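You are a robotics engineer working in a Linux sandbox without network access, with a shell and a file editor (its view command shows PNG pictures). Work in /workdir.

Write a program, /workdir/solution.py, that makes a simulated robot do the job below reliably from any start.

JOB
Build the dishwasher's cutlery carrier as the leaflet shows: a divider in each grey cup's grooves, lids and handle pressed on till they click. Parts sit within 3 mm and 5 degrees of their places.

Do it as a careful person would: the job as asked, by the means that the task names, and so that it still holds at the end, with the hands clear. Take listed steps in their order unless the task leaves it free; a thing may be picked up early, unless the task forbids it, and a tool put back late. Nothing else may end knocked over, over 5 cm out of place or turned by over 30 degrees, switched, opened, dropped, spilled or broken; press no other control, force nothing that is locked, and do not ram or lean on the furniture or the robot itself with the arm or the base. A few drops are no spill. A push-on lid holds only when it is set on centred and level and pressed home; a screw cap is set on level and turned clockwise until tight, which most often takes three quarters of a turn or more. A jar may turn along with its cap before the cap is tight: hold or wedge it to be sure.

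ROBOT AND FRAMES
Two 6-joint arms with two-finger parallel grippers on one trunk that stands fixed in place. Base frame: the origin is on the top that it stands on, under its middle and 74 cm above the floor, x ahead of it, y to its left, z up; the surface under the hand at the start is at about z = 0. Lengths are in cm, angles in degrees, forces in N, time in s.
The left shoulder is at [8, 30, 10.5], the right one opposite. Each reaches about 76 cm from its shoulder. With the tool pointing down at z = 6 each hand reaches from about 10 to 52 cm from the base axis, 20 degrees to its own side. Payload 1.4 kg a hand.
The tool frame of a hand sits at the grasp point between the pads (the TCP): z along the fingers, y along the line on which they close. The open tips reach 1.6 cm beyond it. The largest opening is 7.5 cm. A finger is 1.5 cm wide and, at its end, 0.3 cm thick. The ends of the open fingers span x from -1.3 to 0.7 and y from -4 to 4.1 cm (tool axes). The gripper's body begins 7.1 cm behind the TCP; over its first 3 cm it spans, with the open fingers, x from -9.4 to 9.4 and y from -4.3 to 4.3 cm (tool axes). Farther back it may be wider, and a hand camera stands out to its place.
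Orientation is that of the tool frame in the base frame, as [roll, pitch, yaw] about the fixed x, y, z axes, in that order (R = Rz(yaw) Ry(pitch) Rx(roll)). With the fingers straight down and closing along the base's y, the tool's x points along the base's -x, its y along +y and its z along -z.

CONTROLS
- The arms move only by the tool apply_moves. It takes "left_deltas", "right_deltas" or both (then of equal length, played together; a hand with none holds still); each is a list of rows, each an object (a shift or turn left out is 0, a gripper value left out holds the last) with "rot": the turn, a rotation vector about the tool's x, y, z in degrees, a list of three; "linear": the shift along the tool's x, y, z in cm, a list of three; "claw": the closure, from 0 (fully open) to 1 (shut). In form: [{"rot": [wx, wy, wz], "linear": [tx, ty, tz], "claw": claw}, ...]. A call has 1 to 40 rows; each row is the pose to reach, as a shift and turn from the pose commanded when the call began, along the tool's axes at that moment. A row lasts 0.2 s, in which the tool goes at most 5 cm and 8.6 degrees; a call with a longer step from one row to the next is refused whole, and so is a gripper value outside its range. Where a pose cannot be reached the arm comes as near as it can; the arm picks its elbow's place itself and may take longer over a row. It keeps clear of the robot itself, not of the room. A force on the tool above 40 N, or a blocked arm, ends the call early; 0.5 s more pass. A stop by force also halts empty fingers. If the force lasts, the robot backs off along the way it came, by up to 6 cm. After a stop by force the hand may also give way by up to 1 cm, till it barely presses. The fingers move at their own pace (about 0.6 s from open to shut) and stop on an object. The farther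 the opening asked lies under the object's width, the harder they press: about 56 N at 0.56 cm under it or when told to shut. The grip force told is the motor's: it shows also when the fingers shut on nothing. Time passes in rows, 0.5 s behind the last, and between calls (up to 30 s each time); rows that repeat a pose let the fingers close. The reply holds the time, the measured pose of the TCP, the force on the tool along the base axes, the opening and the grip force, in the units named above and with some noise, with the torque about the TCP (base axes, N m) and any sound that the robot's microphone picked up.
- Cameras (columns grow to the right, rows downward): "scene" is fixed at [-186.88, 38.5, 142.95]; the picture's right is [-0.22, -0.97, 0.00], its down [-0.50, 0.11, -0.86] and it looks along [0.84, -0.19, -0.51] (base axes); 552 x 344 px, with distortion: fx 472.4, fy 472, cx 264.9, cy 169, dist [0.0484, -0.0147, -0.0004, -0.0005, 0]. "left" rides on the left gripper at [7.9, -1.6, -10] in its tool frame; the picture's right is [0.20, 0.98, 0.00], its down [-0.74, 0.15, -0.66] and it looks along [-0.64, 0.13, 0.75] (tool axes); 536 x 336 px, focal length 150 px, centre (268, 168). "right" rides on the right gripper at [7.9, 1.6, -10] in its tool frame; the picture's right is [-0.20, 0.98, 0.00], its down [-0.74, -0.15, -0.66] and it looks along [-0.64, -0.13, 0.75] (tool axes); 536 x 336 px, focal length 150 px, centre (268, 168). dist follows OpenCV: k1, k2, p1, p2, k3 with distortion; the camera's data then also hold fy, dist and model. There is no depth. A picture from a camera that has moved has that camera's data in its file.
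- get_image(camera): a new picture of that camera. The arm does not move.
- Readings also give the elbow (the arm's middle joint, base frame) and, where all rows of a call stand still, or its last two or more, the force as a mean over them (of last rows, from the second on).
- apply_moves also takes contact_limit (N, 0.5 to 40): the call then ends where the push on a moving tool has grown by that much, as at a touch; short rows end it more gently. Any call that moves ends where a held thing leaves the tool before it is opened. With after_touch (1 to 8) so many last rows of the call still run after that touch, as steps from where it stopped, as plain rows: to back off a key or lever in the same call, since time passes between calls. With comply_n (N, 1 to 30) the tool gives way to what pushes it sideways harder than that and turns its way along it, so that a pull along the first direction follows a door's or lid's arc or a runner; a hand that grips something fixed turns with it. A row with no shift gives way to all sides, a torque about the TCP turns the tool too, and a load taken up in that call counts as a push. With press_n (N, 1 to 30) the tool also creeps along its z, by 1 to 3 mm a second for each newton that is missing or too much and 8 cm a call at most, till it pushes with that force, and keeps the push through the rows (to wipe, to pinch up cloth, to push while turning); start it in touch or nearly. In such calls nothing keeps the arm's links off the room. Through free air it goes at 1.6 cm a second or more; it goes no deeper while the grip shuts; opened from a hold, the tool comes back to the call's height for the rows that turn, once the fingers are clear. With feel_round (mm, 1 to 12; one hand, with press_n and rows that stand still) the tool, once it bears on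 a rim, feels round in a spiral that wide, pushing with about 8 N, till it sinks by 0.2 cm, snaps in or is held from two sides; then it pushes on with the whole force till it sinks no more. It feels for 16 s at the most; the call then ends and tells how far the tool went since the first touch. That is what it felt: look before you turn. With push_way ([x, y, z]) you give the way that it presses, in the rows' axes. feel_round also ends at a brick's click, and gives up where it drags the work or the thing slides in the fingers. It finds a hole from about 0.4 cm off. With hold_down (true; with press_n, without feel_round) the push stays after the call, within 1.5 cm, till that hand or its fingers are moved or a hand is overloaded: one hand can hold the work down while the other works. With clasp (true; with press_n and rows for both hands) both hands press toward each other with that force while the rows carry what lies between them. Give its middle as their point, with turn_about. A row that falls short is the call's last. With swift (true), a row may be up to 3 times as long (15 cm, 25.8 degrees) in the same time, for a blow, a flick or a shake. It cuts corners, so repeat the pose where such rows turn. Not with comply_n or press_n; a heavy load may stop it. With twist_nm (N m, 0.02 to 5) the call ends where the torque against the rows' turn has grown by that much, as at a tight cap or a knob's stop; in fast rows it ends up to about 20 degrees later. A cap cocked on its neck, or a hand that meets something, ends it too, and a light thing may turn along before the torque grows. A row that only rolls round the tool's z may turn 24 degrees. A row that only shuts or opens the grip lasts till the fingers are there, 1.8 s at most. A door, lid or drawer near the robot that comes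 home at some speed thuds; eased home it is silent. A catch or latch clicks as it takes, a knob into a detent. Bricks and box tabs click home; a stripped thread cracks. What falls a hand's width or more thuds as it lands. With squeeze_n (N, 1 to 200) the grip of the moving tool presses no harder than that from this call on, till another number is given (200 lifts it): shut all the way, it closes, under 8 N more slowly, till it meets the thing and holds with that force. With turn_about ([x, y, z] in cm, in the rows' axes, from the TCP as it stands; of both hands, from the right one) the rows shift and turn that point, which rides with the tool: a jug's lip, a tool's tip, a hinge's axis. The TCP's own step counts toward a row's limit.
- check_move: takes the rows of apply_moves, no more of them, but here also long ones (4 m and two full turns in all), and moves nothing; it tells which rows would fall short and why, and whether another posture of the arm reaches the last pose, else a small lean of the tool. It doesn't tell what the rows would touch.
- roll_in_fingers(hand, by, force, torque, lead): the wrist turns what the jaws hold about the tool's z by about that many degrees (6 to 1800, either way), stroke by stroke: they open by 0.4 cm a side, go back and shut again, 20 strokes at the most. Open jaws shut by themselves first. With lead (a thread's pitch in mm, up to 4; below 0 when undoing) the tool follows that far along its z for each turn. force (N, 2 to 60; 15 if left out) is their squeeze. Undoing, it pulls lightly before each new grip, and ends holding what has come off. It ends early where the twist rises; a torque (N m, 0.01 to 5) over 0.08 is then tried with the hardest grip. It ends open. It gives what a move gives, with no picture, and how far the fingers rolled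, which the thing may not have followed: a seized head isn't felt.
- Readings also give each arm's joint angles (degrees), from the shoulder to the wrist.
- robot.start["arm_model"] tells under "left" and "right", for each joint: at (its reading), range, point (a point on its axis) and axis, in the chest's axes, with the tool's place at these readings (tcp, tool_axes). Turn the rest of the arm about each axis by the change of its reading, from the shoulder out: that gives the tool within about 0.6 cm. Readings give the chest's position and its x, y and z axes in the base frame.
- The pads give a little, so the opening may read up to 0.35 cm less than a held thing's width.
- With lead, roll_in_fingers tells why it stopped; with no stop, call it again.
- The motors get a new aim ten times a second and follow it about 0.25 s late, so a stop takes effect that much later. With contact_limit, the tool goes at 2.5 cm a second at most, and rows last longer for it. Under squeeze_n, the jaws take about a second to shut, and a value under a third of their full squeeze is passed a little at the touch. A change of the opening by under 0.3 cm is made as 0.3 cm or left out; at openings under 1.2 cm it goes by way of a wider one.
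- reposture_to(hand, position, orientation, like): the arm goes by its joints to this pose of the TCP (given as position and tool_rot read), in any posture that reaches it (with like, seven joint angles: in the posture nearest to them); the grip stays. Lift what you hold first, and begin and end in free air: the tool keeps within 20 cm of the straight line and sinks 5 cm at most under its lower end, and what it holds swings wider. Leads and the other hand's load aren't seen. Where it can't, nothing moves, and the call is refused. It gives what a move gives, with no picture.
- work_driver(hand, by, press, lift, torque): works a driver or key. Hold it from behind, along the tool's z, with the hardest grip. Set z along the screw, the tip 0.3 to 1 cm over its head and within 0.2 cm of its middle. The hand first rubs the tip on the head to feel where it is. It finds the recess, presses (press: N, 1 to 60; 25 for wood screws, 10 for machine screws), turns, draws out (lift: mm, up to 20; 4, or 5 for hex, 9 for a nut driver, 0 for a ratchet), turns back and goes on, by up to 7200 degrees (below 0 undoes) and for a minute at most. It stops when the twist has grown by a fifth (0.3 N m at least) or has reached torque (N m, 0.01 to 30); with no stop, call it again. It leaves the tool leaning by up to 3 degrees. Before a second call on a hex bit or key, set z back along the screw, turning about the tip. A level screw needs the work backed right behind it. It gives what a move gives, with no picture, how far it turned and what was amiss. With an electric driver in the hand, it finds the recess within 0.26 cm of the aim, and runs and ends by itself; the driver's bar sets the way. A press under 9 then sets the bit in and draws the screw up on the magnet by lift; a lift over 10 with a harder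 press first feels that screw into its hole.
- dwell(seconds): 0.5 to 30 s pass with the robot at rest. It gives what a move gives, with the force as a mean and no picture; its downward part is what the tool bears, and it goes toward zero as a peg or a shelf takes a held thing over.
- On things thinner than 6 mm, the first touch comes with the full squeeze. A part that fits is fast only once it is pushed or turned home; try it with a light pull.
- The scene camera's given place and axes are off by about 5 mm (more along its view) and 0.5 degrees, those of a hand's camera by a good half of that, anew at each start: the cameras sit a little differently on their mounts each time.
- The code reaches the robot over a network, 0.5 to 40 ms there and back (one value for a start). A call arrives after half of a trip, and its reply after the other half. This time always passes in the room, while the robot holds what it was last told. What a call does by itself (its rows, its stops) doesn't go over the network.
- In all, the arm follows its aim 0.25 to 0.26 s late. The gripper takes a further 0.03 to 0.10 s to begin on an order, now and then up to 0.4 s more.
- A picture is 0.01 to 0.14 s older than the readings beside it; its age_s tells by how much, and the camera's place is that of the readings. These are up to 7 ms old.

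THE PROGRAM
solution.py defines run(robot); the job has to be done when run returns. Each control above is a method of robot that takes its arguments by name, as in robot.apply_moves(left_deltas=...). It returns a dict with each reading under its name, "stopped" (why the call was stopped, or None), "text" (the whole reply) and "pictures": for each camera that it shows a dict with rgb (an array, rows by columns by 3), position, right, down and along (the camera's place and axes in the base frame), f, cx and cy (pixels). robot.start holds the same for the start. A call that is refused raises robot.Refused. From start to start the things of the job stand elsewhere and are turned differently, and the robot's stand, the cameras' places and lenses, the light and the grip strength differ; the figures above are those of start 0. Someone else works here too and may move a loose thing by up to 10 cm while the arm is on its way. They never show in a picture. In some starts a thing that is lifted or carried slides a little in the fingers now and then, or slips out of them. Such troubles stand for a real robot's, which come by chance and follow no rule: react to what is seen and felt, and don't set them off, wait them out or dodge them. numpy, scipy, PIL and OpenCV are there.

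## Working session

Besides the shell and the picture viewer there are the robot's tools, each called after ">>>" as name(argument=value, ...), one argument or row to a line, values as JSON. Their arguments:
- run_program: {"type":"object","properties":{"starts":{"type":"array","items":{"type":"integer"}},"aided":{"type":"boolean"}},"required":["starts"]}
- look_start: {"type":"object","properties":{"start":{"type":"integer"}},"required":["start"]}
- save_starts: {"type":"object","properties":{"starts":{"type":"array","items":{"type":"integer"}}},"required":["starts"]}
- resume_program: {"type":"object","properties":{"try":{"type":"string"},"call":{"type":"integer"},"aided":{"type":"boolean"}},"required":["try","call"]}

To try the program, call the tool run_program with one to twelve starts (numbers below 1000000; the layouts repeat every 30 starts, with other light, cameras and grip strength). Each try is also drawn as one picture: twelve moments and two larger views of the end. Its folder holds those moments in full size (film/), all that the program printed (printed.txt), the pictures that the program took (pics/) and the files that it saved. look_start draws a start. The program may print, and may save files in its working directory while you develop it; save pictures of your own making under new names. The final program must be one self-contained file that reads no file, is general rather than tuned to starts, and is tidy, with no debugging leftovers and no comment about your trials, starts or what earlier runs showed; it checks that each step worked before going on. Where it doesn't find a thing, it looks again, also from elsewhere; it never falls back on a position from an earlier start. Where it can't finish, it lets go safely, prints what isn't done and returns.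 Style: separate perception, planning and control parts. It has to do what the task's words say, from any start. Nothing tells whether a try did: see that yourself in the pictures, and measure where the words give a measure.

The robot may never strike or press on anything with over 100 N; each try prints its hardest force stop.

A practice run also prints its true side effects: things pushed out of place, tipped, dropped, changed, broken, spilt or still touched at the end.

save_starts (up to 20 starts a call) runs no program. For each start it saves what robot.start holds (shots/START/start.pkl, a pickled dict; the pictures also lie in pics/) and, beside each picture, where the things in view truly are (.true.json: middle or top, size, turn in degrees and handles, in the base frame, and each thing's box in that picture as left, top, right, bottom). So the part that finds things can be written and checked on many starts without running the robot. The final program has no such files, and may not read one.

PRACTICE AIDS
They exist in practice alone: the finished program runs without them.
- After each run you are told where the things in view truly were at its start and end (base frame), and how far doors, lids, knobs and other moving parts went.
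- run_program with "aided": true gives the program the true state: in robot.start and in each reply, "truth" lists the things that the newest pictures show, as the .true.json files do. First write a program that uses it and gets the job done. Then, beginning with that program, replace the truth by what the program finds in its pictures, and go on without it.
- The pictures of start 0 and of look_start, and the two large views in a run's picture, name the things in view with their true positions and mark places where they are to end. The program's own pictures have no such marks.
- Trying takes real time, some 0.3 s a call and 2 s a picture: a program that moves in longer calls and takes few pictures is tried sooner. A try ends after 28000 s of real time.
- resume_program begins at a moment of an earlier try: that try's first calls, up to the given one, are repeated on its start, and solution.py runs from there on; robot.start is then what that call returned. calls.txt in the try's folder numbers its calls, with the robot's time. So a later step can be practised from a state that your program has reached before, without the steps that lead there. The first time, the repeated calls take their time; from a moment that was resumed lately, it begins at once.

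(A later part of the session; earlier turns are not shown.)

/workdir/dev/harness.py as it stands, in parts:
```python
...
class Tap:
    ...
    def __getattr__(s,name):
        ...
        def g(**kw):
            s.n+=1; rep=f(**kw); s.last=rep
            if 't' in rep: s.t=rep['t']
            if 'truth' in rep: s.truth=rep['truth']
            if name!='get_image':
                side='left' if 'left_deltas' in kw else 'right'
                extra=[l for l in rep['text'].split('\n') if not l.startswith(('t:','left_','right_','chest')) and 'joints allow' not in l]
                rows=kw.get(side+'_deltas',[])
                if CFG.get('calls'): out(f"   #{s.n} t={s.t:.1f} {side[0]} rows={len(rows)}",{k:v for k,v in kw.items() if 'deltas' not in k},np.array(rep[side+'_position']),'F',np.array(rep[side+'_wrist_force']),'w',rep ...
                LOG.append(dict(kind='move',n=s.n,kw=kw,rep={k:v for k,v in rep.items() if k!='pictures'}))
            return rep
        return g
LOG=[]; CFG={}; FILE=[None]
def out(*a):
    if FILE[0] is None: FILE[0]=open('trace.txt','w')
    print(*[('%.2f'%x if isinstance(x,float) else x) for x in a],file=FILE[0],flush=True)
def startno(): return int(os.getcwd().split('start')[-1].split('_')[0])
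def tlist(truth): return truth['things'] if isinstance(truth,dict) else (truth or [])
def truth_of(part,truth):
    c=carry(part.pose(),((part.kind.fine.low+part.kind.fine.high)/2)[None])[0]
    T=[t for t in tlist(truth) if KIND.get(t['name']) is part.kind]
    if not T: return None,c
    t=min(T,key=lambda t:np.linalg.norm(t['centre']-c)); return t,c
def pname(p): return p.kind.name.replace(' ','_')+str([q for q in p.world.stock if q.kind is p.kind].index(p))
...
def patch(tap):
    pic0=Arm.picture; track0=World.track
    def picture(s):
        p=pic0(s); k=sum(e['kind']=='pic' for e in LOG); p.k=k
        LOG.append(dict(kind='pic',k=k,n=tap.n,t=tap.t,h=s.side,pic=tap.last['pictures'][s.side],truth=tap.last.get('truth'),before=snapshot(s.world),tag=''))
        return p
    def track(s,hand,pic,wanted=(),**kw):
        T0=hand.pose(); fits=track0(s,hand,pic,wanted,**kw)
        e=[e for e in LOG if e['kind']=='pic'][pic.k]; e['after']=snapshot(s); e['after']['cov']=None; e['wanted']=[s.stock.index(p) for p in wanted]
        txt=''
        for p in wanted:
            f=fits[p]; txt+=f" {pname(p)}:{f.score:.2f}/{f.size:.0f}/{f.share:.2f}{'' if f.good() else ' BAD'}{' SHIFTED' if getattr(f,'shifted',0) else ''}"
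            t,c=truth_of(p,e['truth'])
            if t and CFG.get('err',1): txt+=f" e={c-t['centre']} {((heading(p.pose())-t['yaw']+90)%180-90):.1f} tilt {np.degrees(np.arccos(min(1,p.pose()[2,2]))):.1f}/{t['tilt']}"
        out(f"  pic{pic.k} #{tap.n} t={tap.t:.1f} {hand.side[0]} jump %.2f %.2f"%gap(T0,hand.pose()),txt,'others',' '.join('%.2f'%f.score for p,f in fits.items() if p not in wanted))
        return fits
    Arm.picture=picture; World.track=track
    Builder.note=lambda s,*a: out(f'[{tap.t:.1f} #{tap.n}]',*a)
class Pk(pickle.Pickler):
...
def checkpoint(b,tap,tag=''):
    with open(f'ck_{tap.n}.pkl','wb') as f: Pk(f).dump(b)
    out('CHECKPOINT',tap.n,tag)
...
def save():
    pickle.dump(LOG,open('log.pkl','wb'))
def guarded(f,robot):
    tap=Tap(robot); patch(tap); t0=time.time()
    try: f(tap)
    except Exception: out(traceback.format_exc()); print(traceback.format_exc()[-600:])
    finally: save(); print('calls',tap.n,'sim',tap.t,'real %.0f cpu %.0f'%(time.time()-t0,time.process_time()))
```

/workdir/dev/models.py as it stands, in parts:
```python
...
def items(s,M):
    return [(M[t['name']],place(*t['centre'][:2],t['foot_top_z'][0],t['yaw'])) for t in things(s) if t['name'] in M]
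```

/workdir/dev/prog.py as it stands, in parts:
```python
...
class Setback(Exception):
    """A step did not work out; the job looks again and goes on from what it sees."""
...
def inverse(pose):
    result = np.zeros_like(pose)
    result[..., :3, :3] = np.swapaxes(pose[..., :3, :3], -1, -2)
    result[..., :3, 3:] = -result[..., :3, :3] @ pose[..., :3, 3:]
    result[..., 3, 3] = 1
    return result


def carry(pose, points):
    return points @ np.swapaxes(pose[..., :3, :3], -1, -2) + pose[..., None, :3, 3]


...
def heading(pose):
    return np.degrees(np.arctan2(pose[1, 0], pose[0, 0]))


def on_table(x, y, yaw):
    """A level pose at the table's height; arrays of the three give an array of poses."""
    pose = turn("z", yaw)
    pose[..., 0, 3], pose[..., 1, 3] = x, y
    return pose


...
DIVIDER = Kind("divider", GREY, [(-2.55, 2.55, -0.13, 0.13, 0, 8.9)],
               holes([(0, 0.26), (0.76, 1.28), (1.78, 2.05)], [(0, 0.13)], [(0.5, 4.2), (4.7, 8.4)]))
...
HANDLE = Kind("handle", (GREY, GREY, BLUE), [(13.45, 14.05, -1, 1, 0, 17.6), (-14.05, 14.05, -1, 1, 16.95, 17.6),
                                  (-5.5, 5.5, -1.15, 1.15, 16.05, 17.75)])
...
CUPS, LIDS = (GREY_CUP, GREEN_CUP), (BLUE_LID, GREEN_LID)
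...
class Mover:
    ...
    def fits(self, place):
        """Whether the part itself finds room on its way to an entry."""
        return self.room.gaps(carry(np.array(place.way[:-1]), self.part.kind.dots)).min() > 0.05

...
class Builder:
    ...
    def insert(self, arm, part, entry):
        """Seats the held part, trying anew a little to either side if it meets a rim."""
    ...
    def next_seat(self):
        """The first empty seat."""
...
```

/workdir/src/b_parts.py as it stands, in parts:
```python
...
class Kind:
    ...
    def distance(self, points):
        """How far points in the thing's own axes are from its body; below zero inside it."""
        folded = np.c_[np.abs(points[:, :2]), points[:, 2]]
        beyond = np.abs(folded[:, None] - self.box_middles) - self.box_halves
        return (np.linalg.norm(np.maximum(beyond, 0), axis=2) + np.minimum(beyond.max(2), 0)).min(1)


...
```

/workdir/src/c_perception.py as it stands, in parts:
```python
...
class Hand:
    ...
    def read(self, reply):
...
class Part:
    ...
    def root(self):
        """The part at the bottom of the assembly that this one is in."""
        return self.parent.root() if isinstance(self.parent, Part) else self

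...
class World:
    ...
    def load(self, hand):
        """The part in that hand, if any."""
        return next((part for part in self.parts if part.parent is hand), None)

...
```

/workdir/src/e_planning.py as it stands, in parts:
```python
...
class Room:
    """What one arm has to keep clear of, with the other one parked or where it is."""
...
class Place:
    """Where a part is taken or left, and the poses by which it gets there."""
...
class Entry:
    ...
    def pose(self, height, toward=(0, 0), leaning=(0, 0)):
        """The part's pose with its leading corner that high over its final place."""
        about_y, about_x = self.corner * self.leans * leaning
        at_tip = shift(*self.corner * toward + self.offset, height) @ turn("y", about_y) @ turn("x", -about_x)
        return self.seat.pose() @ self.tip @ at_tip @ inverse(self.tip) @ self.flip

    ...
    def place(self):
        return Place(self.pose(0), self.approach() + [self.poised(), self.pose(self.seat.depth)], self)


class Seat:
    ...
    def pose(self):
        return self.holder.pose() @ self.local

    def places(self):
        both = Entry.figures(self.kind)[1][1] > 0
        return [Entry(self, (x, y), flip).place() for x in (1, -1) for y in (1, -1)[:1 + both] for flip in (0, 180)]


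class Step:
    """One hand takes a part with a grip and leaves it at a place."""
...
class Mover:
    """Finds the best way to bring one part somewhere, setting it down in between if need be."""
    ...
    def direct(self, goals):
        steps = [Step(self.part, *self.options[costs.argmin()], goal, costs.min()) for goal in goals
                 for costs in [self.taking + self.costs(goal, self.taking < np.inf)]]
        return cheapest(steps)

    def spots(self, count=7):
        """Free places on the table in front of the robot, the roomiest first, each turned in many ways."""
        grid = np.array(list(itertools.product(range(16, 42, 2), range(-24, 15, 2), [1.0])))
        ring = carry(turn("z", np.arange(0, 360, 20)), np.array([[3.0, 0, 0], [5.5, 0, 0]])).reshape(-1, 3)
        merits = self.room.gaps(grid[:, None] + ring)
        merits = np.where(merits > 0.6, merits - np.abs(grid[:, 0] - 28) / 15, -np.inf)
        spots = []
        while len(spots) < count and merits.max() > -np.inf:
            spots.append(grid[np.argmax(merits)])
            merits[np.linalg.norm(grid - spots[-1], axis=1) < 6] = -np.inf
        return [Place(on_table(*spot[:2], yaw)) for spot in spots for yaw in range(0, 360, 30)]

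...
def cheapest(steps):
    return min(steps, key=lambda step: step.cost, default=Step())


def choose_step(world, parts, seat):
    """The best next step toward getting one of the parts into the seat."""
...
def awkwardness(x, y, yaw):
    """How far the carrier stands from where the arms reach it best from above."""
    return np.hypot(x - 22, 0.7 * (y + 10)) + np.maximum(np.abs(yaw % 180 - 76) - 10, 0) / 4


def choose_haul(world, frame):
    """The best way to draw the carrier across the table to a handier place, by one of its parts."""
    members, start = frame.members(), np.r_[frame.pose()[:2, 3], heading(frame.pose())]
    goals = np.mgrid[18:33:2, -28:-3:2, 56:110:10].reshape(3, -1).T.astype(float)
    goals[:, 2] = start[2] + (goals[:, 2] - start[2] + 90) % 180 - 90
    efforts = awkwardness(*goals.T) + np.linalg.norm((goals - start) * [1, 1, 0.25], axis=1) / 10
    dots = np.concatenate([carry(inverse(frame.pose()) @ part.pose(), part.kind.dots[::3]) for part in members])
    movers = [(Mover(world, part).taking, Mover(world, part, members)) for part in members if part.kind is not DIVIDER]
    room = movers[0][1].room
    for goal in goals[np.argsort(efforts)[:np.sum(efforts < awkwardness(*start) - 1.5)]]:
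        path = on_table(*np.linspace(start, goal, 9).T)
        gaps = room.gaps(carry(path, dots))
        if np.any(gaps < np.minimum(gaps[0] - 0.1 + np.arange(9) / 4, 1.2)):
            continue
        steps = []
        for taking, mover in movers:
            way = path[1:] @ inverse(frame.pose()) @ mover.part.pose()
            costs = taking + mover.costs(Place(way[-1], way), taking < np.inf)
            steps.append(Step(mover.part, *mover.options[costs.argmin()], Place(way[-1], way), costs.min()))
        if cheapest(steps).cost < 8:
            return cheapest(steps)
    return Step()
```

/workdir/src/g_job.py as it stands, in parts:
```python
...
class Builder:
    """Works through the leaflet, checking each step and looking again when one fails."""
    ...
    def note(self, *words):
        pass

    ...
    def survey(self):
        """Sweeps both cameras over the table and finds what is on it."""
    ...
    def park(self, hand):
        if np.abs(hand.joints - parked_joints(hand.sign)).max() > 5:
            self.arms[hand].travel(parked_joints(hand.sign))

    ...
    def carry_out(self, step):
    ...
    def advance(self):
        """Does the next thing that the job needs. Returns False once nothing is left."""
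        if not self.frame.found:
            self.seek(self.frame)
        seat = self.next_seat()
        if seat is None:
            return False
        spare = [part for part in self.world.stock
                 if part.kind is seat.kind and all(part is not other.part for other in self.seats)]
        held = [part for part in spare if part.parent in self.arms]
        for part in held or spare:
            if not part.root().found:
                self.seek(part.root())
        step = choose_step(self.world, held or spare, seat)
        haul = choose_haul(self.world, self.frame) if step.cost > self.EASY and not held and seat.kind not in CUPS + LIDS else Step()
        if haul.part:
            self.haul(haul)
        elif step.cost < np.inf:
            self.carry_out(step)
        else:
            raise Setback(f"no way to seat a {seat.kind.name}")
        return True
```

View /workdir/dev/m.png

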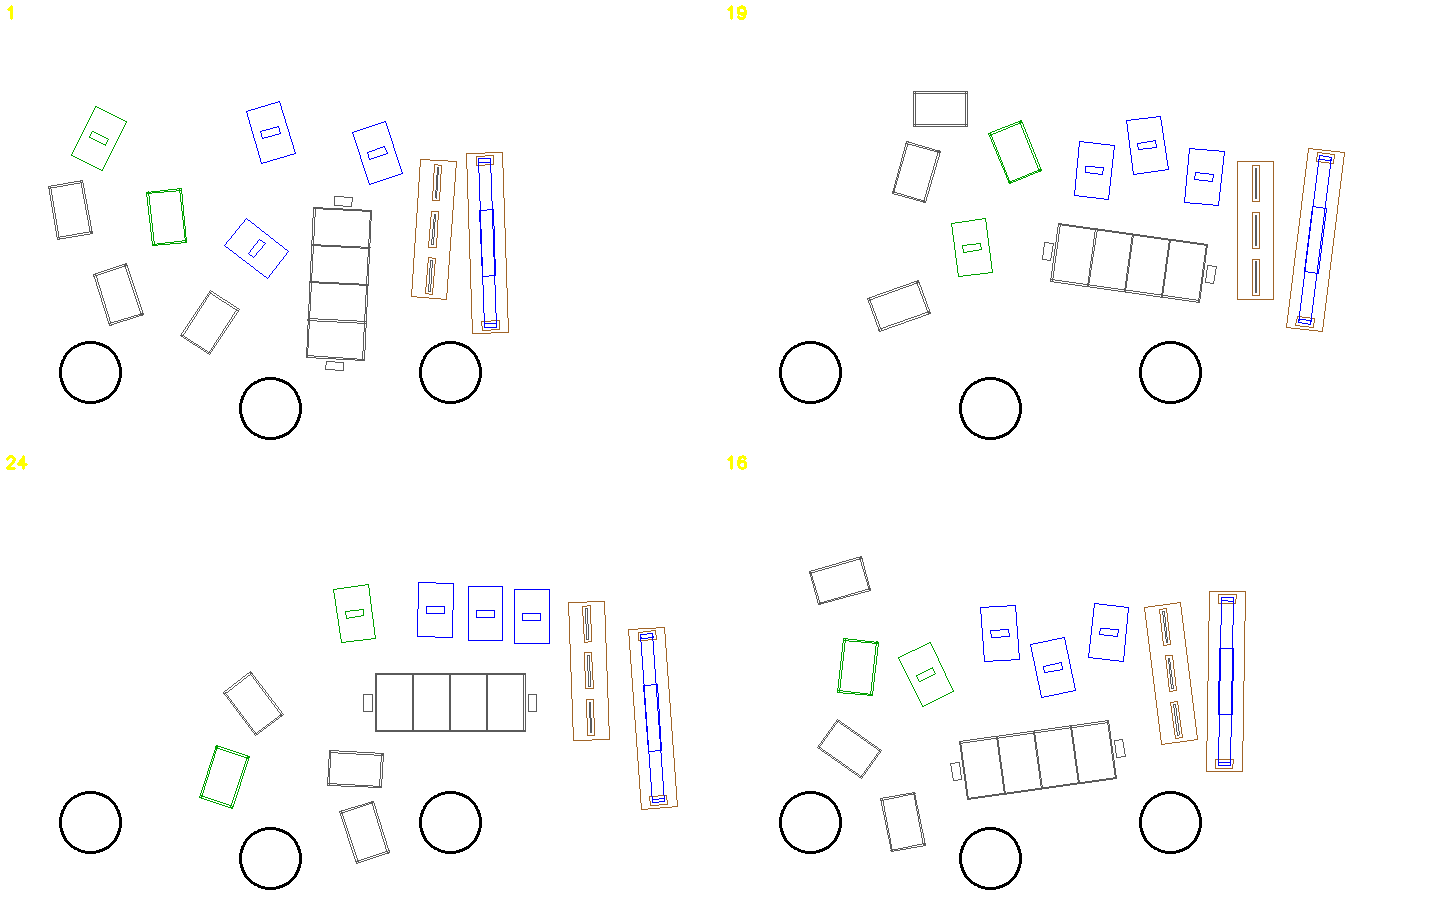

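```bash
cd /workdir && python3 - <<'E'
def sub(p,a,b,n=1):
    s=open(p).read(); assert a in s,(p,a); open(p,'w').write(s.replace(a,b) if n==0 else s.replace(a,b,n))
p='src/e_planning.py'
s=open(p).read()
s=s[:s.index('def choose_haul')]+'''def haul_paths(world, frame):
    """Ways of the carrier to a handier place, the best first: its poses, the points swept and the lids in the way."""
    members, start = frame.members(), np.r_[frame.pose()[:2, 3], heading(frame.pose())]
    lids = [part for part in world.parts if part.kind in LIDS and part.parent is None]
    room = Room(world, world.hands["right"], members + lids)
    dots = np.concatenate([carry(inverse(frame.pose()) @ part.pose(), part.kind.dots[::3]) for part in members])
    goals = np.mgrid[18:31:2, -28:-3:2, 56:110:10].reshape(3, -1).T.astype(float)
    goals[:, 2] = start[2] + (goals[:, 2] - start[2] + 90) % 180 - 90
    gains = awkwardness(*start) - awkwardness(*goals.T) - np.linalg.norm((goals - start) * [1, 1, 0.25], axis=1) / 10
    options = []
    for gain, goal in sorted(zip(gains, goals), key=lambda pair: -pair[0])[:150]:
        path = on_table(*np.linspace(start, goal, 9).T)
        swept = carry(path, dots)
        gaps = [room.gaps(swept)] + [lid.kind.distance(carry(inverse(lid.pose()), swept.reshape(-1, 3)))
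                                     .reshape(9, -1).min(1) for lid in lids]
        blocked, *met = [np.any(row < np.minimum(row[0] - 0.1 + np.arange(9) / 4, 1.2)) for row in gaps]
        if not blocked and gain - 3 * sum(met) > 1.5:
            options.append((gain - 3 * sum(met), path[1:], swept, list(itertools.compress(lids, met))))
    return [option[1:] for option in sorted(options, key=lambda option: -option[0])]


def choose_haul(world, frame):
    """The best step toward drawing the carrier to a handier place: by one of its parts, or a lid out of the way."""
    members = frame.members()
    movers = [(Mover(world, part).taking, Mover(world, part, members)) for part in members if part.kind is not DIVIDER]
    for path, swept, lids in haul_paths(world, frame)[:10]:
        steps = []
        for taking, mover in movers:
            way = path @ inverse(frame.pose()) @ mover.part.pose()
            costs = taking + mover.costs(Place(way[-1], way), taking < np.inf)
            steps.append(Step(mover.part, *mover.options[costs.argmin()], Place(way[-1], way), costs.min()))
        if lids:
            mover = Mover(world, lids[0])
            steps = [mover.direct(mover.spots(swept.reshape(-1, 3)[::5]))]
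        if cheapest(steps).cost < 8:
            return cheapest(steps)
    return Step()


'''
open(p,'w').write(s)
sub(p,'''    def spots(self, count=7):''','''    def spots(self, avoid=(), count=7):''')
sub(p,'''        spots = []
        while len(spots) < count''','''        for point in avoid:
            merits[np.linalg.norm(grid[:, :2] - point[:2], axis=1) < 8] = -np.inf
        spots = []
        while len(spots) < count''')
p='src/g_job.py'
s=open(p).read()
s=s[:s.index('        step = choose_step(self.world, held or spare, seat)')]+'''        step = choose_step(self.world, held or spare, seat)
        if held and step.cost == np.inf:
            step = self.put_away(held[0])
        elif not held and step.cost > (2 * self.EASY if seat.kind in CUPS + LIDS else self.EASY):
            haul = choose_haul(self.world, self.frame)
            step = haul if haul.cost < np.inf else step
        if step.cost == np.inf:
            raise Setback(f"no way to seat a {seat.kind.name}")
        if step.part.root() is self.frame and not step.place.entry:
            self.haul(step)
        else:
            self.carry_out(step)
        return True

    def put_away(self, part):
        """The step that returns a held part to its stand or sets it on the table."""
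        mover = Mover(self.world, part)
        return mover.direct(self.racks[part].places() if part in self.racks else mover.spots())

    def work(self):
        setbacks = 0
        for _ in range(70):
            try:
                if not self.advance():
                    return
            except Setback as setback:
                print("Setback:", setback)
                self.note("SETBACK", str(setback))
                setbacks += 1
                if setbacks > 12:
                    return

    def leave(self):
        """Lets go of anything still held, takes the hands away and tells what is left undone."""
        for hand in self.arms:
            with contextlib.suppress(Setback):
                if part := self.world.load(hand):
                    step = self.put_away(part)
                    if step.cost < np.inf:
                        self.carry_out(step)
            with contextlib.suppress(Setback):
                self.park(hand)
        seated = [seat.kind for seat in self.seats if seat.part]
        undone = [part.kind for part in self.world.stock if part.kind in (*CUPS, *LIDS, DIVIDER, HANDLE)]
        for kind in seated:
            undone.remove(kind)
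        print("Not in place: " + ", ".join(kind.name for kind in undone) if undone else "The carrier is built.")


def run(robot):
    builder = Builder(robot)
    builder.survey()
    builder.work()
    builder.leave()
'''
open(p,'w').write(s)
p='src/d_search.py'
E
python3 dev/build.py; cd dev; (timeout 570 python3 t_plan.py "[1,16,22]" > /tmp/a.txt 2>&1 & timeout 570 python3 t_plan.py "[19,10,24]" > /tmp/b.txt 2>&1; wait); cat /tmp/a.txt /tmp/b.txt
```

```text
 1  l-17/1.1  l-17/1.7  l-17/3.1  l-30/2.5  (l>34,12) [r2 21,-12,177>22,-8,66] r-17/2.5  r-24/2.3  r-10/3.4  r-17/2.3  l-24/2.2  l-17/2.7  l-17/2.6  r-30/2.4  7s
16  l-17/1.5  r-24/2.6  r-30/2.7  l-36/4.3  r-17/1.9  r-17/2.1  [l2 16,-8,98>20,-10,86] r-10/4.3  r-17/1.9  r-17/2.0  l-24/2.6  l-30/2.5  r-30/2.8  4s
22  r-17/1.5  r-17/1.6  r-17/4.4  r-17/1.3  [r2 23,-31,81>22,-10,76] r-24/2.2  r-17/2.2  r-17/2.6  r-17/1.9  r-17/2.0  r-17/2.2  r-17/2.6  r-36/3.2  4s
19  r-17/1.8  r-30/3.1  (l>16,-4) r-17/1.5  r-17/1.5  r-17/2.4  (l>34,14) [r2 24,-23,82>22,-10,86] r-17/2.2  r-17/2.8  r-17/2.0  r-17/2.1  r-17/2.4  l-30/2.2  r-30/3.2  8s
10  r-10/1.9  r-10/2.8  (r>22,2) r-17/1.2  r-17/1.7  [r2 23,-32,85>22,-10,86] r-17/2.3  r-17/2.4  r-17/2.7  r-17/2.1  r-17/2.2  r-17/2.4  r-17/2.9  r-43/4.6  5s
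24  r-17/1.2  r-17/1.3  r-17/2.9  r-17/2.1  [r2 26,-30,90>22,-10,86] r-17/2.3  r-17/2.4  r-17/2.7  r-17/2.0  r-17/2.1  r-17/2.3  l-30/2.7  r-50/6.4  5s
```

```bash
cd /workdir && df -h . | tail -1 && python3 - <<'E'
def sub(p,a,b,n=1):
    s=open(p).read(); assert a in s,(p,a); open(p,'w').write(s.replace(a,b) if n==0 else s.replace(a,b,n))
p='dev/harness.py'
sub(p,'''    Builder.note=lambda''','''    find0=prog.find
    def find(w,pics,root):
        t0=time.process_time(); ok=find0(w,pics,root); t,c=truth_of(root,TRUTH) if ok else (None,None)
        out('  find',pname(root),ok,len(pics),'pics',['%.2f'%r[0] for r in w.log],root.pose()[:2,3],'%.0f'%heading(root.pose()),'err',(c-t['centre'])[:2] if t else '-','%.0fs'%(time.process_time()-t0)); return ok
    prog.find=find
    adv0=Builder.advance
    def advance(b):
        seat=b.next_seat() if b.frame.found else None
        if seat and seat.kind.name in CFG.get('ck',()) and seat.kind.name not in CFG.setdefault('done',[]): CFG['done'].append(seat.kind.name); checkpoint(b,tap,seat.kind.name)
        return adv0(b)
    Builder.advance=advance
    Builder.note=lambda''')
sub(p,'''LOG=[]; CFG={}''','''TRUTH=[]; LOG=[]; CFG={}''')
sub(p,'''            if 'truth' in rep: s.truth=rep['truth']
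''','''            if 'truth' in rep:
                s.truth=rep['truth']
                for t in tlist(s.truth):
                    TRUTH[:]=[o for o in TRUTH if not (o['name']==t['name'] and np.linalg.norm(np.subtract(o['centre'],t['centre']))<3)]+[t]
''')
sub(p,"""+=f" {pname(p)}:{f.score""","""+=f" {pname(p)}:{f.score""")
sub(p,"""'others',' '.join('%.2f'%f.score for p,f in fits.items() if p not in wanted))""","""'others',' '.join('%.2f'%f.score+(f'!{pname(p)}/{f.size:.0f}/{f.share:.1f}' if f.score<.36 and f.size>40 and f.share>.5 else '') for p,f in fits.items() if p not in wanted))""")
sub(p,"def startno():","def flush(): save()\ndef startno():")
E
cat > solution.py <<'E'
import sys; sys.path.insert(0,'/workdir/dev')
from harness import *
CFG['calls']=1; CFG['ck']=('handle',)
def run(robot): guarded(prog.run,robot)
E
```

```text
/dev/vda        252G  2.8G   79G   4% /
```

>>> run_program(
  starts=[31,32,33,40],
  aided=true,
)

```text
start 31: the program ran to its end; ended at 685 s after 461 calls; force stops 0; side effects: none; picture: runs/012_start31/film.png
truly, at the start (base frame, cm): carrier frame middle [20.7, -11.5, 1.8], turned 177.0 degrees; cutlery cup middle [14.2, 10.0, 5.0], turned -123.0 degrees; divider middle [22.0, -26.8, 5.7], turned -4.0 degrees; cutlery cup middle [33.0, 33.3, 5.0], turned 100.0 degrees; divider middle [29.8, -27.3, 5.7], turned -4.0 degrees; cutlery cup middle [18.9, 25.3, 5.0], turned -72.0 degrees; divider middle [37.5, -27.8, 5.7], turned -4.0 degrees; small-parts cup middle [31.8, 17.2, 5.0], turned -84.0 degrees; slotted lid middle [42.5, -17.9, 1.3], turned 108.0 degrees; slotted lid middle [45.9, -0.1, 1.3], turned -73.0 degrees; slotted lid middle [26.6, 2.2, 1.3], turned -38.0 degrees; mesh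 lid middle [44.9, 28.5, 1.3], turned 64.0 degrees; carrier handle middle [27.5, -36.3, 10.1], turned 2.0 degrees; divider stand middle [29.8, -27.3, 1.5], turned -4.0 degrees; hot handle middle [38.9, 44.0, 1.3], turned -70.0 degrees; bell cover middle [29.9, 45.0, 1.4], turned -90.0 degrees
truly, at the end (base frame, cm): carrier frame middle [22.6, -10.4, 1.8], turned -116.0 degrees; cutlery cup middle [21.2, -13.1, 5.4], turned -116.0 degrees; divider middle [24.0, -7.5, 5.2], turned 64.0 degrees; cutlery cup middle [18.5, -18.7, 5.4], turned 64.0 degrees; divider middle [18.5, -18.7, 5.2], turned 64.0 degrees; cutlery cup middle [24.0, -7.5, 5.4], turned -116.0 degrees; divider middle [21.2, -13.1, 5.2], turned 64.0 degrees; small-parts cup middle [26.6, -1.9, 5.4], turned -115.0 degrees; slotted lid middle [18.5, -18.7, 11.1], turned -116.0 degrees; slotted lid middle [24.0, -7.5, 11.1], turned -116.0 degrees; slotted lid middle [21.2, -13.1, 11.1], turned -116.0 degrees; mesh lid middle [26.6, -1.9, 11.1], turned -115.0 degrees; carrier handle middle [22.6, -10.4, 9.3], turned 64.0 degrees; filter housing middle [25.4, -52.0, 6.0], turned -90.0 degrees; handle stand middle [27.5, -36.3, 1.7], turned 2.0 degrees; filter housing middle [15.4, -52.0, 6.0], turned -90.0 degrees
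Setback: out of the left arm's reach
Setback: the handle does not go in
The carrier is built.
calls 461 sim 685.0 real 1320 cpu 123

start 32: the program ran to its end; ended at 191 s after 91 calls; force stops 0; side effects: cb cup2 is still touched; picture: runs/012_start32/film.png
truly, at the start (base frame, cm): carrier frame middle [25.1, -11.6, 1.8], turned 88.0 degrees; cutlery cup middle [31.4, 11.9, 5.0], turned -85.0 degrees; divider middle [26.7, -33.1, 5.7], turned 1.0 degrees; cutlery cup middle [55.8, 16.7, 5.0], turned 177.0 degrees; divider middle [34.5, -32.9, 5.7], turned 1.0 degrees; cutlery cup middle [-0.5, 14.8, 5.0], turned 150.0 degrees; divider middle [42.3, -32.7, 5.7], turned 1.0 degrees; small-parts cup middle [33.0, 21.3, 5.0], turned -73.0 degrees; slotted lid middle [39.5, -24.0, 1.3], turned -94.0 degrees; slotted lid middle [41.6, -6.2, 1.3], turned -89.0 degrees; slotted lid middle [37.7, -14.6, 1.3], turned -80.0 degrees; mesh lid middle [40.1, 2.9, 1.3], turned -94.0 degrees; carrier handle middle [29.4, -44.6, 10.1], turned -2.0 degrees; hot handle middle [38.9, 34.0, 1.3], turned -70.0 degrees; divider stand middle [34.5, -32.9, 1.5], turned 1.0 degrees; bell cover middle [29.9, 35.0, 1.4], turned -90.0 degrees
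truly, at the end (base frame, cm): carrier frame middle [25.1, -11.5, 1.8], turned 88.0 degrees; cutlery cup middle [25.4, -2.2, 5.4], turned -92.0 degrees; divider middle [26.7, -33.1, 5.7], turned 1.0 degrees; cutlery cup middle [25.2, -8.4, 5.4], turned 88.0 degrees; divider middle [34.5, -32.9, 5.7], turned 1.0 degrees; cutlery cup middle [22.0, 41.8, 20.5], turned -153.0 degrees; divider middle [42.3, -32.7, 5.7], turned 1.0 degrees; small-parts cup middle [33.0, 21.3, 5.0], turned -73.0 degrees; slotted lid middle [39.5, -24.0, 1.3], turned -94.0 degrees; slotted lid middle [37.7, -14.6, 1.3], turned -80.0 degrees; mesh lid middle [40.1, 2.9, 1.3], turned -94.0 degrees; carrier handle middle [29.4, -44.6, 10.1], turned -2.0 degrees; bonnet nut middle [22.4, 35.0, 0.8], turned -90.0 degrees; bell cover middle [29.9, 35.0, 1.4], turned -90.0 degrees; bonnet nut middle [22.4, 43.5, 0.8], turned -90.0 degrees; bell cover middle [29.9, 43.5, 1.4], turned -90.0 degrees
Setback: no free way for the left arm
Setback: no free way for the left arm
Setback: no free way for the left arm
Setback: no free way for the left arm
Setback: no free way for the left arm
Setback: no free way for the left arm
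Setback: no free way for the left arm
Setback: no free way for the left arm
Setback: no free way for the left arm
Setback: no free way for the left arm
Setback: no free way for the left arm
Setback: no free way for the left arm
Setback: no free way for the left arm
Not in place: green cup, mesh lid, slotted lid, slotted lid, slotted lid, divider, divider, divider, handle, grey cup
calls 91 sim 190.6 real 412 cpu 102

start 33: the program ran to its end; ended at 837 s after 613 calls; force stops 0; side effects: cb divider1 is still touched; picture: runs/012_start33/film.png
truly, at the start (base frame, cm): carrier frame middle [18.5, -15.5, 1.8], turned -94.0 degrees; cutlery cup middle [22.8, 9.2, 5.0], turned 58.0 degrees; divider middle [30.4, -35.3, 5.7], turned 0.0 degrees; cutlery cup middle [55.4, 22.9, 5.0], turned 37.0 degrees; divider middle [38.2, -35.3, 5.7], turned 0.0 degrees; cutlery cup middle [6.8, 14.3, 5.0], turned 126.0 degrees; divider middle [46.0, -35.3, 5.7], turned 0.0 degrees; small-parts cup middle [38.0, 14.1, 5.0], turned -83.0 degrees; slotted lid middle [42.6, -21.0, 1.3], turned -100.0 degrees; slotted lid middle [36.9, -8.8, 1.3], turned -90.0 degrees; slotted lid middle [31.6, -18.6, 1.3], turned 172.0 degrees; mesh lid middle [40.8, 4.3, 1.3], turned -72.0 degrees; carrier handle middle [35.3, -44.2, 10.1], turned 1.0 degrees; hot handle middle [38.9, 34.0, 1.3], turned -70.0 degrees; divider stand middle [38.2, -35.3, 1.5], turned 0.0 degrees; bell cover middle [29.9, 35.0, 1.4], turned -90.0 degrees
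truly, at the end (base frame, cm): carrier frame middle [24.5, -6.9, 1.8], turned -100.0 degrees; cutlery cup middle [26.2, 2.4, 5.4], turned 80.0 degrees; cutlery cup middle [24.0, -10.1, 7.4], turned 80.0 degrees; divider middle [38.8, -35.1, 7.1], turned -1.0 degrees; cutlery cup middle [25.1, -3.7, 5.4], turned 80.0 degrees; divider middle [25.1, -3.7, 5.2], turned 80.0 degrees; small-parts cup middle [22.9, -16.1, 5.4], turned 80.0 degrees; slotted lid middle [42.6, -21.0, 1.3], turned -100.0 degrees; slotted lid middle [36.9, -8.8, 1.3], turned -90.0 degrees; slotted lid middle [31.6, -18.6, 1.3], turned 172.0 degrees; mesh lid middle [40.8, 4.3, 1.3], turned -72.0 degrees; carrier handle middle [35.3, -44.2, 10.1], turned 1.0 degrees; divider stand middle [38.1, -35.2, 1.5], turned 0.0 degrees; handle stand middle [35.3, -44.2, 1.7], turned 1.0 degrees; bonnet nut middle [22.4, 35.0, 0.8], turned -90.0 degrees; bell cover middle [29.9, 35.0, 1.4], turned -90.0 degrees
Setback: the green cup does not go in
Setback: the green cup does not go in
Setback: the green cup does not go in
Setback: out of the right arm's reach
~~^^^^^^^^^^^^^^^^^^^^^^^^
  File "/workdir/dev/prog.py", line 1708, in insert
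    if self.enter(arm, cameras, part, entry) and (
       ~~~~~~~~~~^^^^^^^^^^^^^^^^^^^^^^^^^^^
  File "/workdir/dev/prog.py", line 1682, in enter
    for count, level in enumerate(entry.levels()):
                                  ~~~~~~~~~~~~^^
  File "/workdir/dev/prog.py", line 1229, in levels
    return [depth - self.dip - 0.3] + [depth - 1.9] * (depth > 3) + [-0.2] * (depth > 1)
                                      ~~~~~~~~~~~~~~^~~~~~~~~~~~~
TypeError: can't multiply sequence by non-int of type 'numpy.bool'

calls 613 sim 836.6 real 1715 cpu 176

start 40: the program ran to its end; ended at 453 s after 289 calls; force stops 0; side effects: cb divider0 is still touched; picture: runs/012_start40/film.png
truly, at the start (base frame, cm): carrier frame middle [23.2, -31.9, 1.8], turned -95.0 degrees; cutlery cup middle [8.3, -15.8, 5.0], turned 85.0 degrees; divider middle [25.9, -53.5, 5.7], turned 3.0 degrees; cutlery cup middle [54.3, 0.3, 5.0], turned 135.0 degrees; divider middle [33.7, -53.2, 5.7], turned 3.0 degrees; cutlery cup middle [15.3, -1.9, 5.0], turned 85.0 degrees; divider middle [41.5, -52.8, 5.7], turned 3.0 degrees; small-parts cup middle [31.8, -9.8, 5.0], turned -109.0 degrees; slotted lid middle [41.6, -44.1, 1.3], turned -102.0 degrees; slotted lid middle [37.4, -25.5, 1.3], turned -81.0 degrees; slotted lid middle [43.0, -35.1, 1.3], turned -93.0 degrees; mesh lid middle [45.9, -16.6, 1.3], turned -88.0 degrees; carrier handle middle [33.5, -65.2, 10.1], turned 4.0 degrees; cold handle middle [38.9, 24.0, 1.3], turned -35.0 degrees; bell cover middle [29.9, 23.5, 1.4], turned -90.0 degrees; dome nut middle [46.4, 19.0, 1.1], turned -90.0 degrees
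truly, at the end (base frame, cm): carrier frame middle [22.9, -8.0, 1.8], turned -94.0 degrees; cutlery cup middle [23.1, -4.8, 5.4], turned 86.0 degrees; divider middle [27.1, -53.5, 7.4], turned 2.0 degrees; cutlery cup middle [22.8, -11.1, 5.4], turned 86.0 degrees; cutlery cup middle [23.5, 1.4, 5.4], turned 86.0 degrees; small-parts cup middle [22.2, -17.3, 5.4], turned -94.0 degrees; slotted lid middle [41.6, -44.1, 1.3], turned -102.0 degrees; slotted lid middle [37.4, -25.5, 1.3], turned -81.0 degrees; slotted lid middle [43.0, -35.1, 1.3], turned -93.0 degrees; mesh lid middle [45.9, -16.6, 1.3], turned -88.0 degrees; carrier handle middle [33.5, -65.2, 10.1], turned 4.0 degrees; divider stand middle [33.7, -53.1, 1.5], turned 3.0 degrees; handle stand middle [33.5, -65.2, 1.7], turned 4.0 degrees; faucet base middle [35.4, 46.0, 6.3], turned -90.0 degrees; bell cover middle [29.9, 23.5, 1.4], turned -90.0 degrees; filter housing middle [25.4, -82.0, 6.0], turned -90.0 degrees
Setback: the grey cup is not where it was
Setback: the divider does not go in
~~^^^^^^^^^^^^^^^^^^^^^^^^
  File "/workdir/dev/prog.py", line 1708, in insert
    if self.enter(arm, cameras, part, entry) and (
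       ~~~~~~~~~~^^^^^^^^^^^^^^^^^^^^^^^^^^^
  File "/workdir/dev/prog.py", line 1682, in enter
    for count, level in enumerate(entry.levels()):
                                  ~~~~~~~~~~~~^^
  File "/workdir/dev/prog.py", line 1229, in levels
    return [depth - self.dip - 0.3] + [depth - 1.9] * (depth > 3) + [-0.2] * (depth > 1)
                                      ~~~~~~~~~~~~~~^~~~~~~~~~~~~
TypeError: can't multiply sequence by non-int of type 'numpy.bool'

calls 289 sim 453.3 real 950 cpu 110
```

View /workdir/runs/012_start31/film.png

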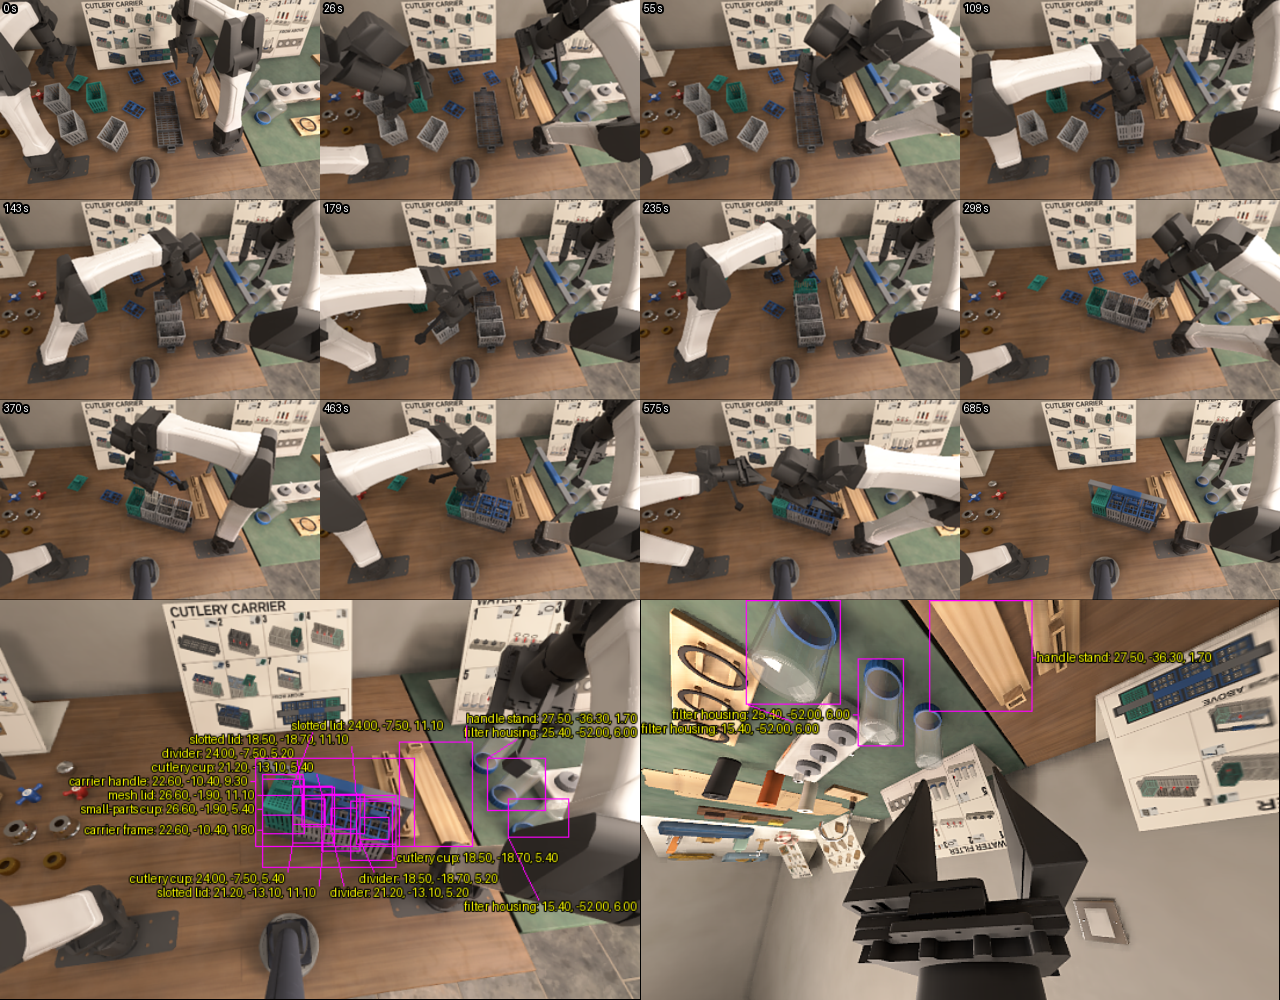

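```bash
cd /workdir/runs; grep -v "^   #\|^  pic" 012_start31/trace.txt | cut -c1-150
```

```text
  find frame0 True 16 pics ['0.61', '0.38', '0.45'] [ 20.02 -11.58] -3 err [-0.68 -0.08] 13s
  find divider_stand0 True 16 pics ['0.40', '0.22', '0.15'] [ 29.79 -27.46] -5 err [-0.01 -0.16] 13s
  find handle_stand0 True 16 pics ['0.55', '0.47', '0.39'] [ 27.   -36.51] 2 err [-0.5  -0.21] 10s
  find leaflet0 True 16 pics ['0.40', '0.21', '0.18'] [52.21 -1.67] 91 err - 12s
  find grey_cup0 True 16 pics ['0.64', '0.54', '0.54'] [13.8   9.97] 57 err [-0.4  -0.03] 8s
  find grey_cup1 True 16 pics ['0.55', '0.55', '0.08'] [18.51 25.33] 108 err [-0.39  0.03] 8s
  find grey_cup2 True 16 pics ['0.59', '0.06', '0.07'] [32.72 33.24] 100 err [-0.28 -0.06] 7s
[64.4 #36] grey cup left cost 1.11 [1 1]
[101.6 #42] width 0.25
[118.8 #53] level 1.70 1.72 [-0.13  0.07  1.68  0.28  0.34 -0.1 ]
[120.7 #55] level -0.20 0.13 [-0.01  0.06  0.1  -0.33 -0.11 -0.04]
[124.0 #58] grey cup left cost 1.59 [1 1]
[133.7 #64] width 0.25
[147.5 #74] level 1.70 1.72 [-0.03 -0.06  1.7   0.16  0.22  0.41]
[149.4 #76] level -0.20 0.05 [ 0.02 -0.05  0.03  0.14  0.15  0.07]
[152.5 #79] grey cup left cost 2.86 [1 1]
[162.0 #85] width 0.23
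[172.9 #92] SETBACK out of the left arm's reach
[172.9 #92] grey cup left cost 4.09 [16.  6.]
[182.3 #98] grey cup left cost 1.59 [1 1]
[189.5 #104] width 0.23
[205.7 #116] level 1.70 1.68 [-0.08  0.01  1.63  0.26  0.58 -0.04]
[207.5 #118] level -0.20 0.07 [-0.07 -0.02  0.05 -0.08 -0.13 -0.01]
[210.6 #121] green cup left cost 2.45 [1 1]
[221.3 #128] width 0.25
[235.2 #138] level 1.70 1.47 [-0.03 -0.02  1.43  0.29  0.47 -0.15]
[237.1 #140] level -0.20 0.09 [-0.05 -0.    0.07 -0.22  0.1  -0.17]
[240.3 #143] slotted lid left cost 1.21 [34. 12.]
[251.6 #149] width 1.12
[266.6 #158] haul green cup right 1.69 [25.78  0.49]
[274.5 #164] width 0.23
[283.7 #168] divider right cost 2.62 [-1  1]
[292.6 #174] width 0.23
[305.8 #184] level 8.85 8.91 [-0.09  0.02  8.89 -0.17  0.41 -0.01]
[307.8 #186] level 7.80 7.79 [-0.07  0.03  7.78 -0.14  0.13  0.16]
[311.9 #188] level -0.20 0.06 [ 0.03  0.    0.06 -0.15 -0.06  0.04]
[315.1 #191] divider right cost 2.40 [-1  1]
[323.9 #197] width 0.23
[336.3 #206] level 8.85 8.94 [-0.17  0.01  8.93 -0.03  0.15  0.03]
[338.3 #208] level 7.80 8.02 [-0.11  0.1   8.02  0.08  0.    0.17]
[342.5 #210] level -0.20 -0.04 [-0.08  0.   -0.05 -0.08  0.27 -0.12]
[345.7 #213] divider right cost 3.18 [-1  1]
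[354.5 #219] width 0.23
[368.3 #229] level 8.85 8.88 [-0.01  0.21  8.88  0.09 -0.12  0.31]
[370.2 #231] level 7.80 7.80 [-0.    0.07  7.8   0.09 -0.11  0.07]
[374.4 #233] level -0.20 -0.00 [ 0.04  0.05 -0.01  0.06 -0.11  0.26]
[377.5 #236] slotted lid right cost 2.21 [1 1]
[387.9 #242] width 1.12
[401.6 #251] level -0.00 0.18 [ 0.01  0.05  0.16 -0.13  0.05 -0.  ]
[415.9 #259] slotted lid left cost 2.21 [1 1]
[423.8 #265] width 1.12
[436.9 #274] level -0.00 0.38 [-0.06  0.02  0.33 -0.19  0.73 -0.21]
[449.2 #281] slotted lid left cost 2.50 [1 1]
[457.6 #287] width 1.12
[471.1 #297] level -0.00 0.10 [ 0.03  0.02  0.09  0.03  0.24 -0.04]
[482.4 #304] mesh lid left cost 2.50 [1 1]
[493.5 #310] width 1.12
[510.2 #321] level -0.00 0.20 [ 0.07 -0.    0.2   0.02  0.01  0.25]
CHECKPOINT 328 handle
[526.5 #329] handle right cost 2.45 [-1  1]
[533.4 #335] width 2.30
[556.0 #354] level 2.50 5.05 [ 1.53 -0.61  4.17 -1.06 -3.57 -0.69]
[556.0 #354] attempt failed
[569.5 #367] level 2.50 3.16 [-0.39  0.05  1.94  0.45  5.   -0.46]
[569.5 #367] attempt failed
[583.5 #380] level 2.50 3.14 [ 0.15 -0.1   2.49 -0.17  2.68 -0.57]
[583.5 #380] attempt failed
[596.8 #393] level 2.50 3.74 [ 0.13  0.46  3.62  0.66 -0.47 -0.43]
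[596.8 #393] attempt failed
[607.8 #403] level 2.50 2.61 [ 0.57  0.56  2.54 -0.47 -0.26 -0.67]
[610.0 #406] level 1.35 2.89 [ 0.49  0.41  2.68  0.93  0.79 -0.57]
[610.0 #406] attempt failed
[620.8 #416] level 2.50 3.70 [-0.45  1.29  3.44  0.87 -1.06 -6.05]
[620.8 #416] attempt failed
[623.4 #417] SETBACK the handle does not go in
[627.2 #418] handle right cost 0.63 [-1  1]
[647.0 #433] level 2.50 2.80 [-0.15 -0.16  2.69 -0.46  0.44  1.17]
[649.0 #436] level 1.35 3.03 [-0.14 -0.27  2.84 -1.06  0.7   1.77]
[649.0 #436] attempt failed
[659.7 #446] level 2.50 2.57 [-0.05 -0.02  2.53 -0.2   0.17  0.87]
[661.8 #449] level 1.35 1.64 [-0.07  0.02  1.58 -0.22 -0.2   0.51]
[663.6 #452] level -0.20 0.12 [-0.05  0.04  0.11  0.07  0.05  0.3 ]
```

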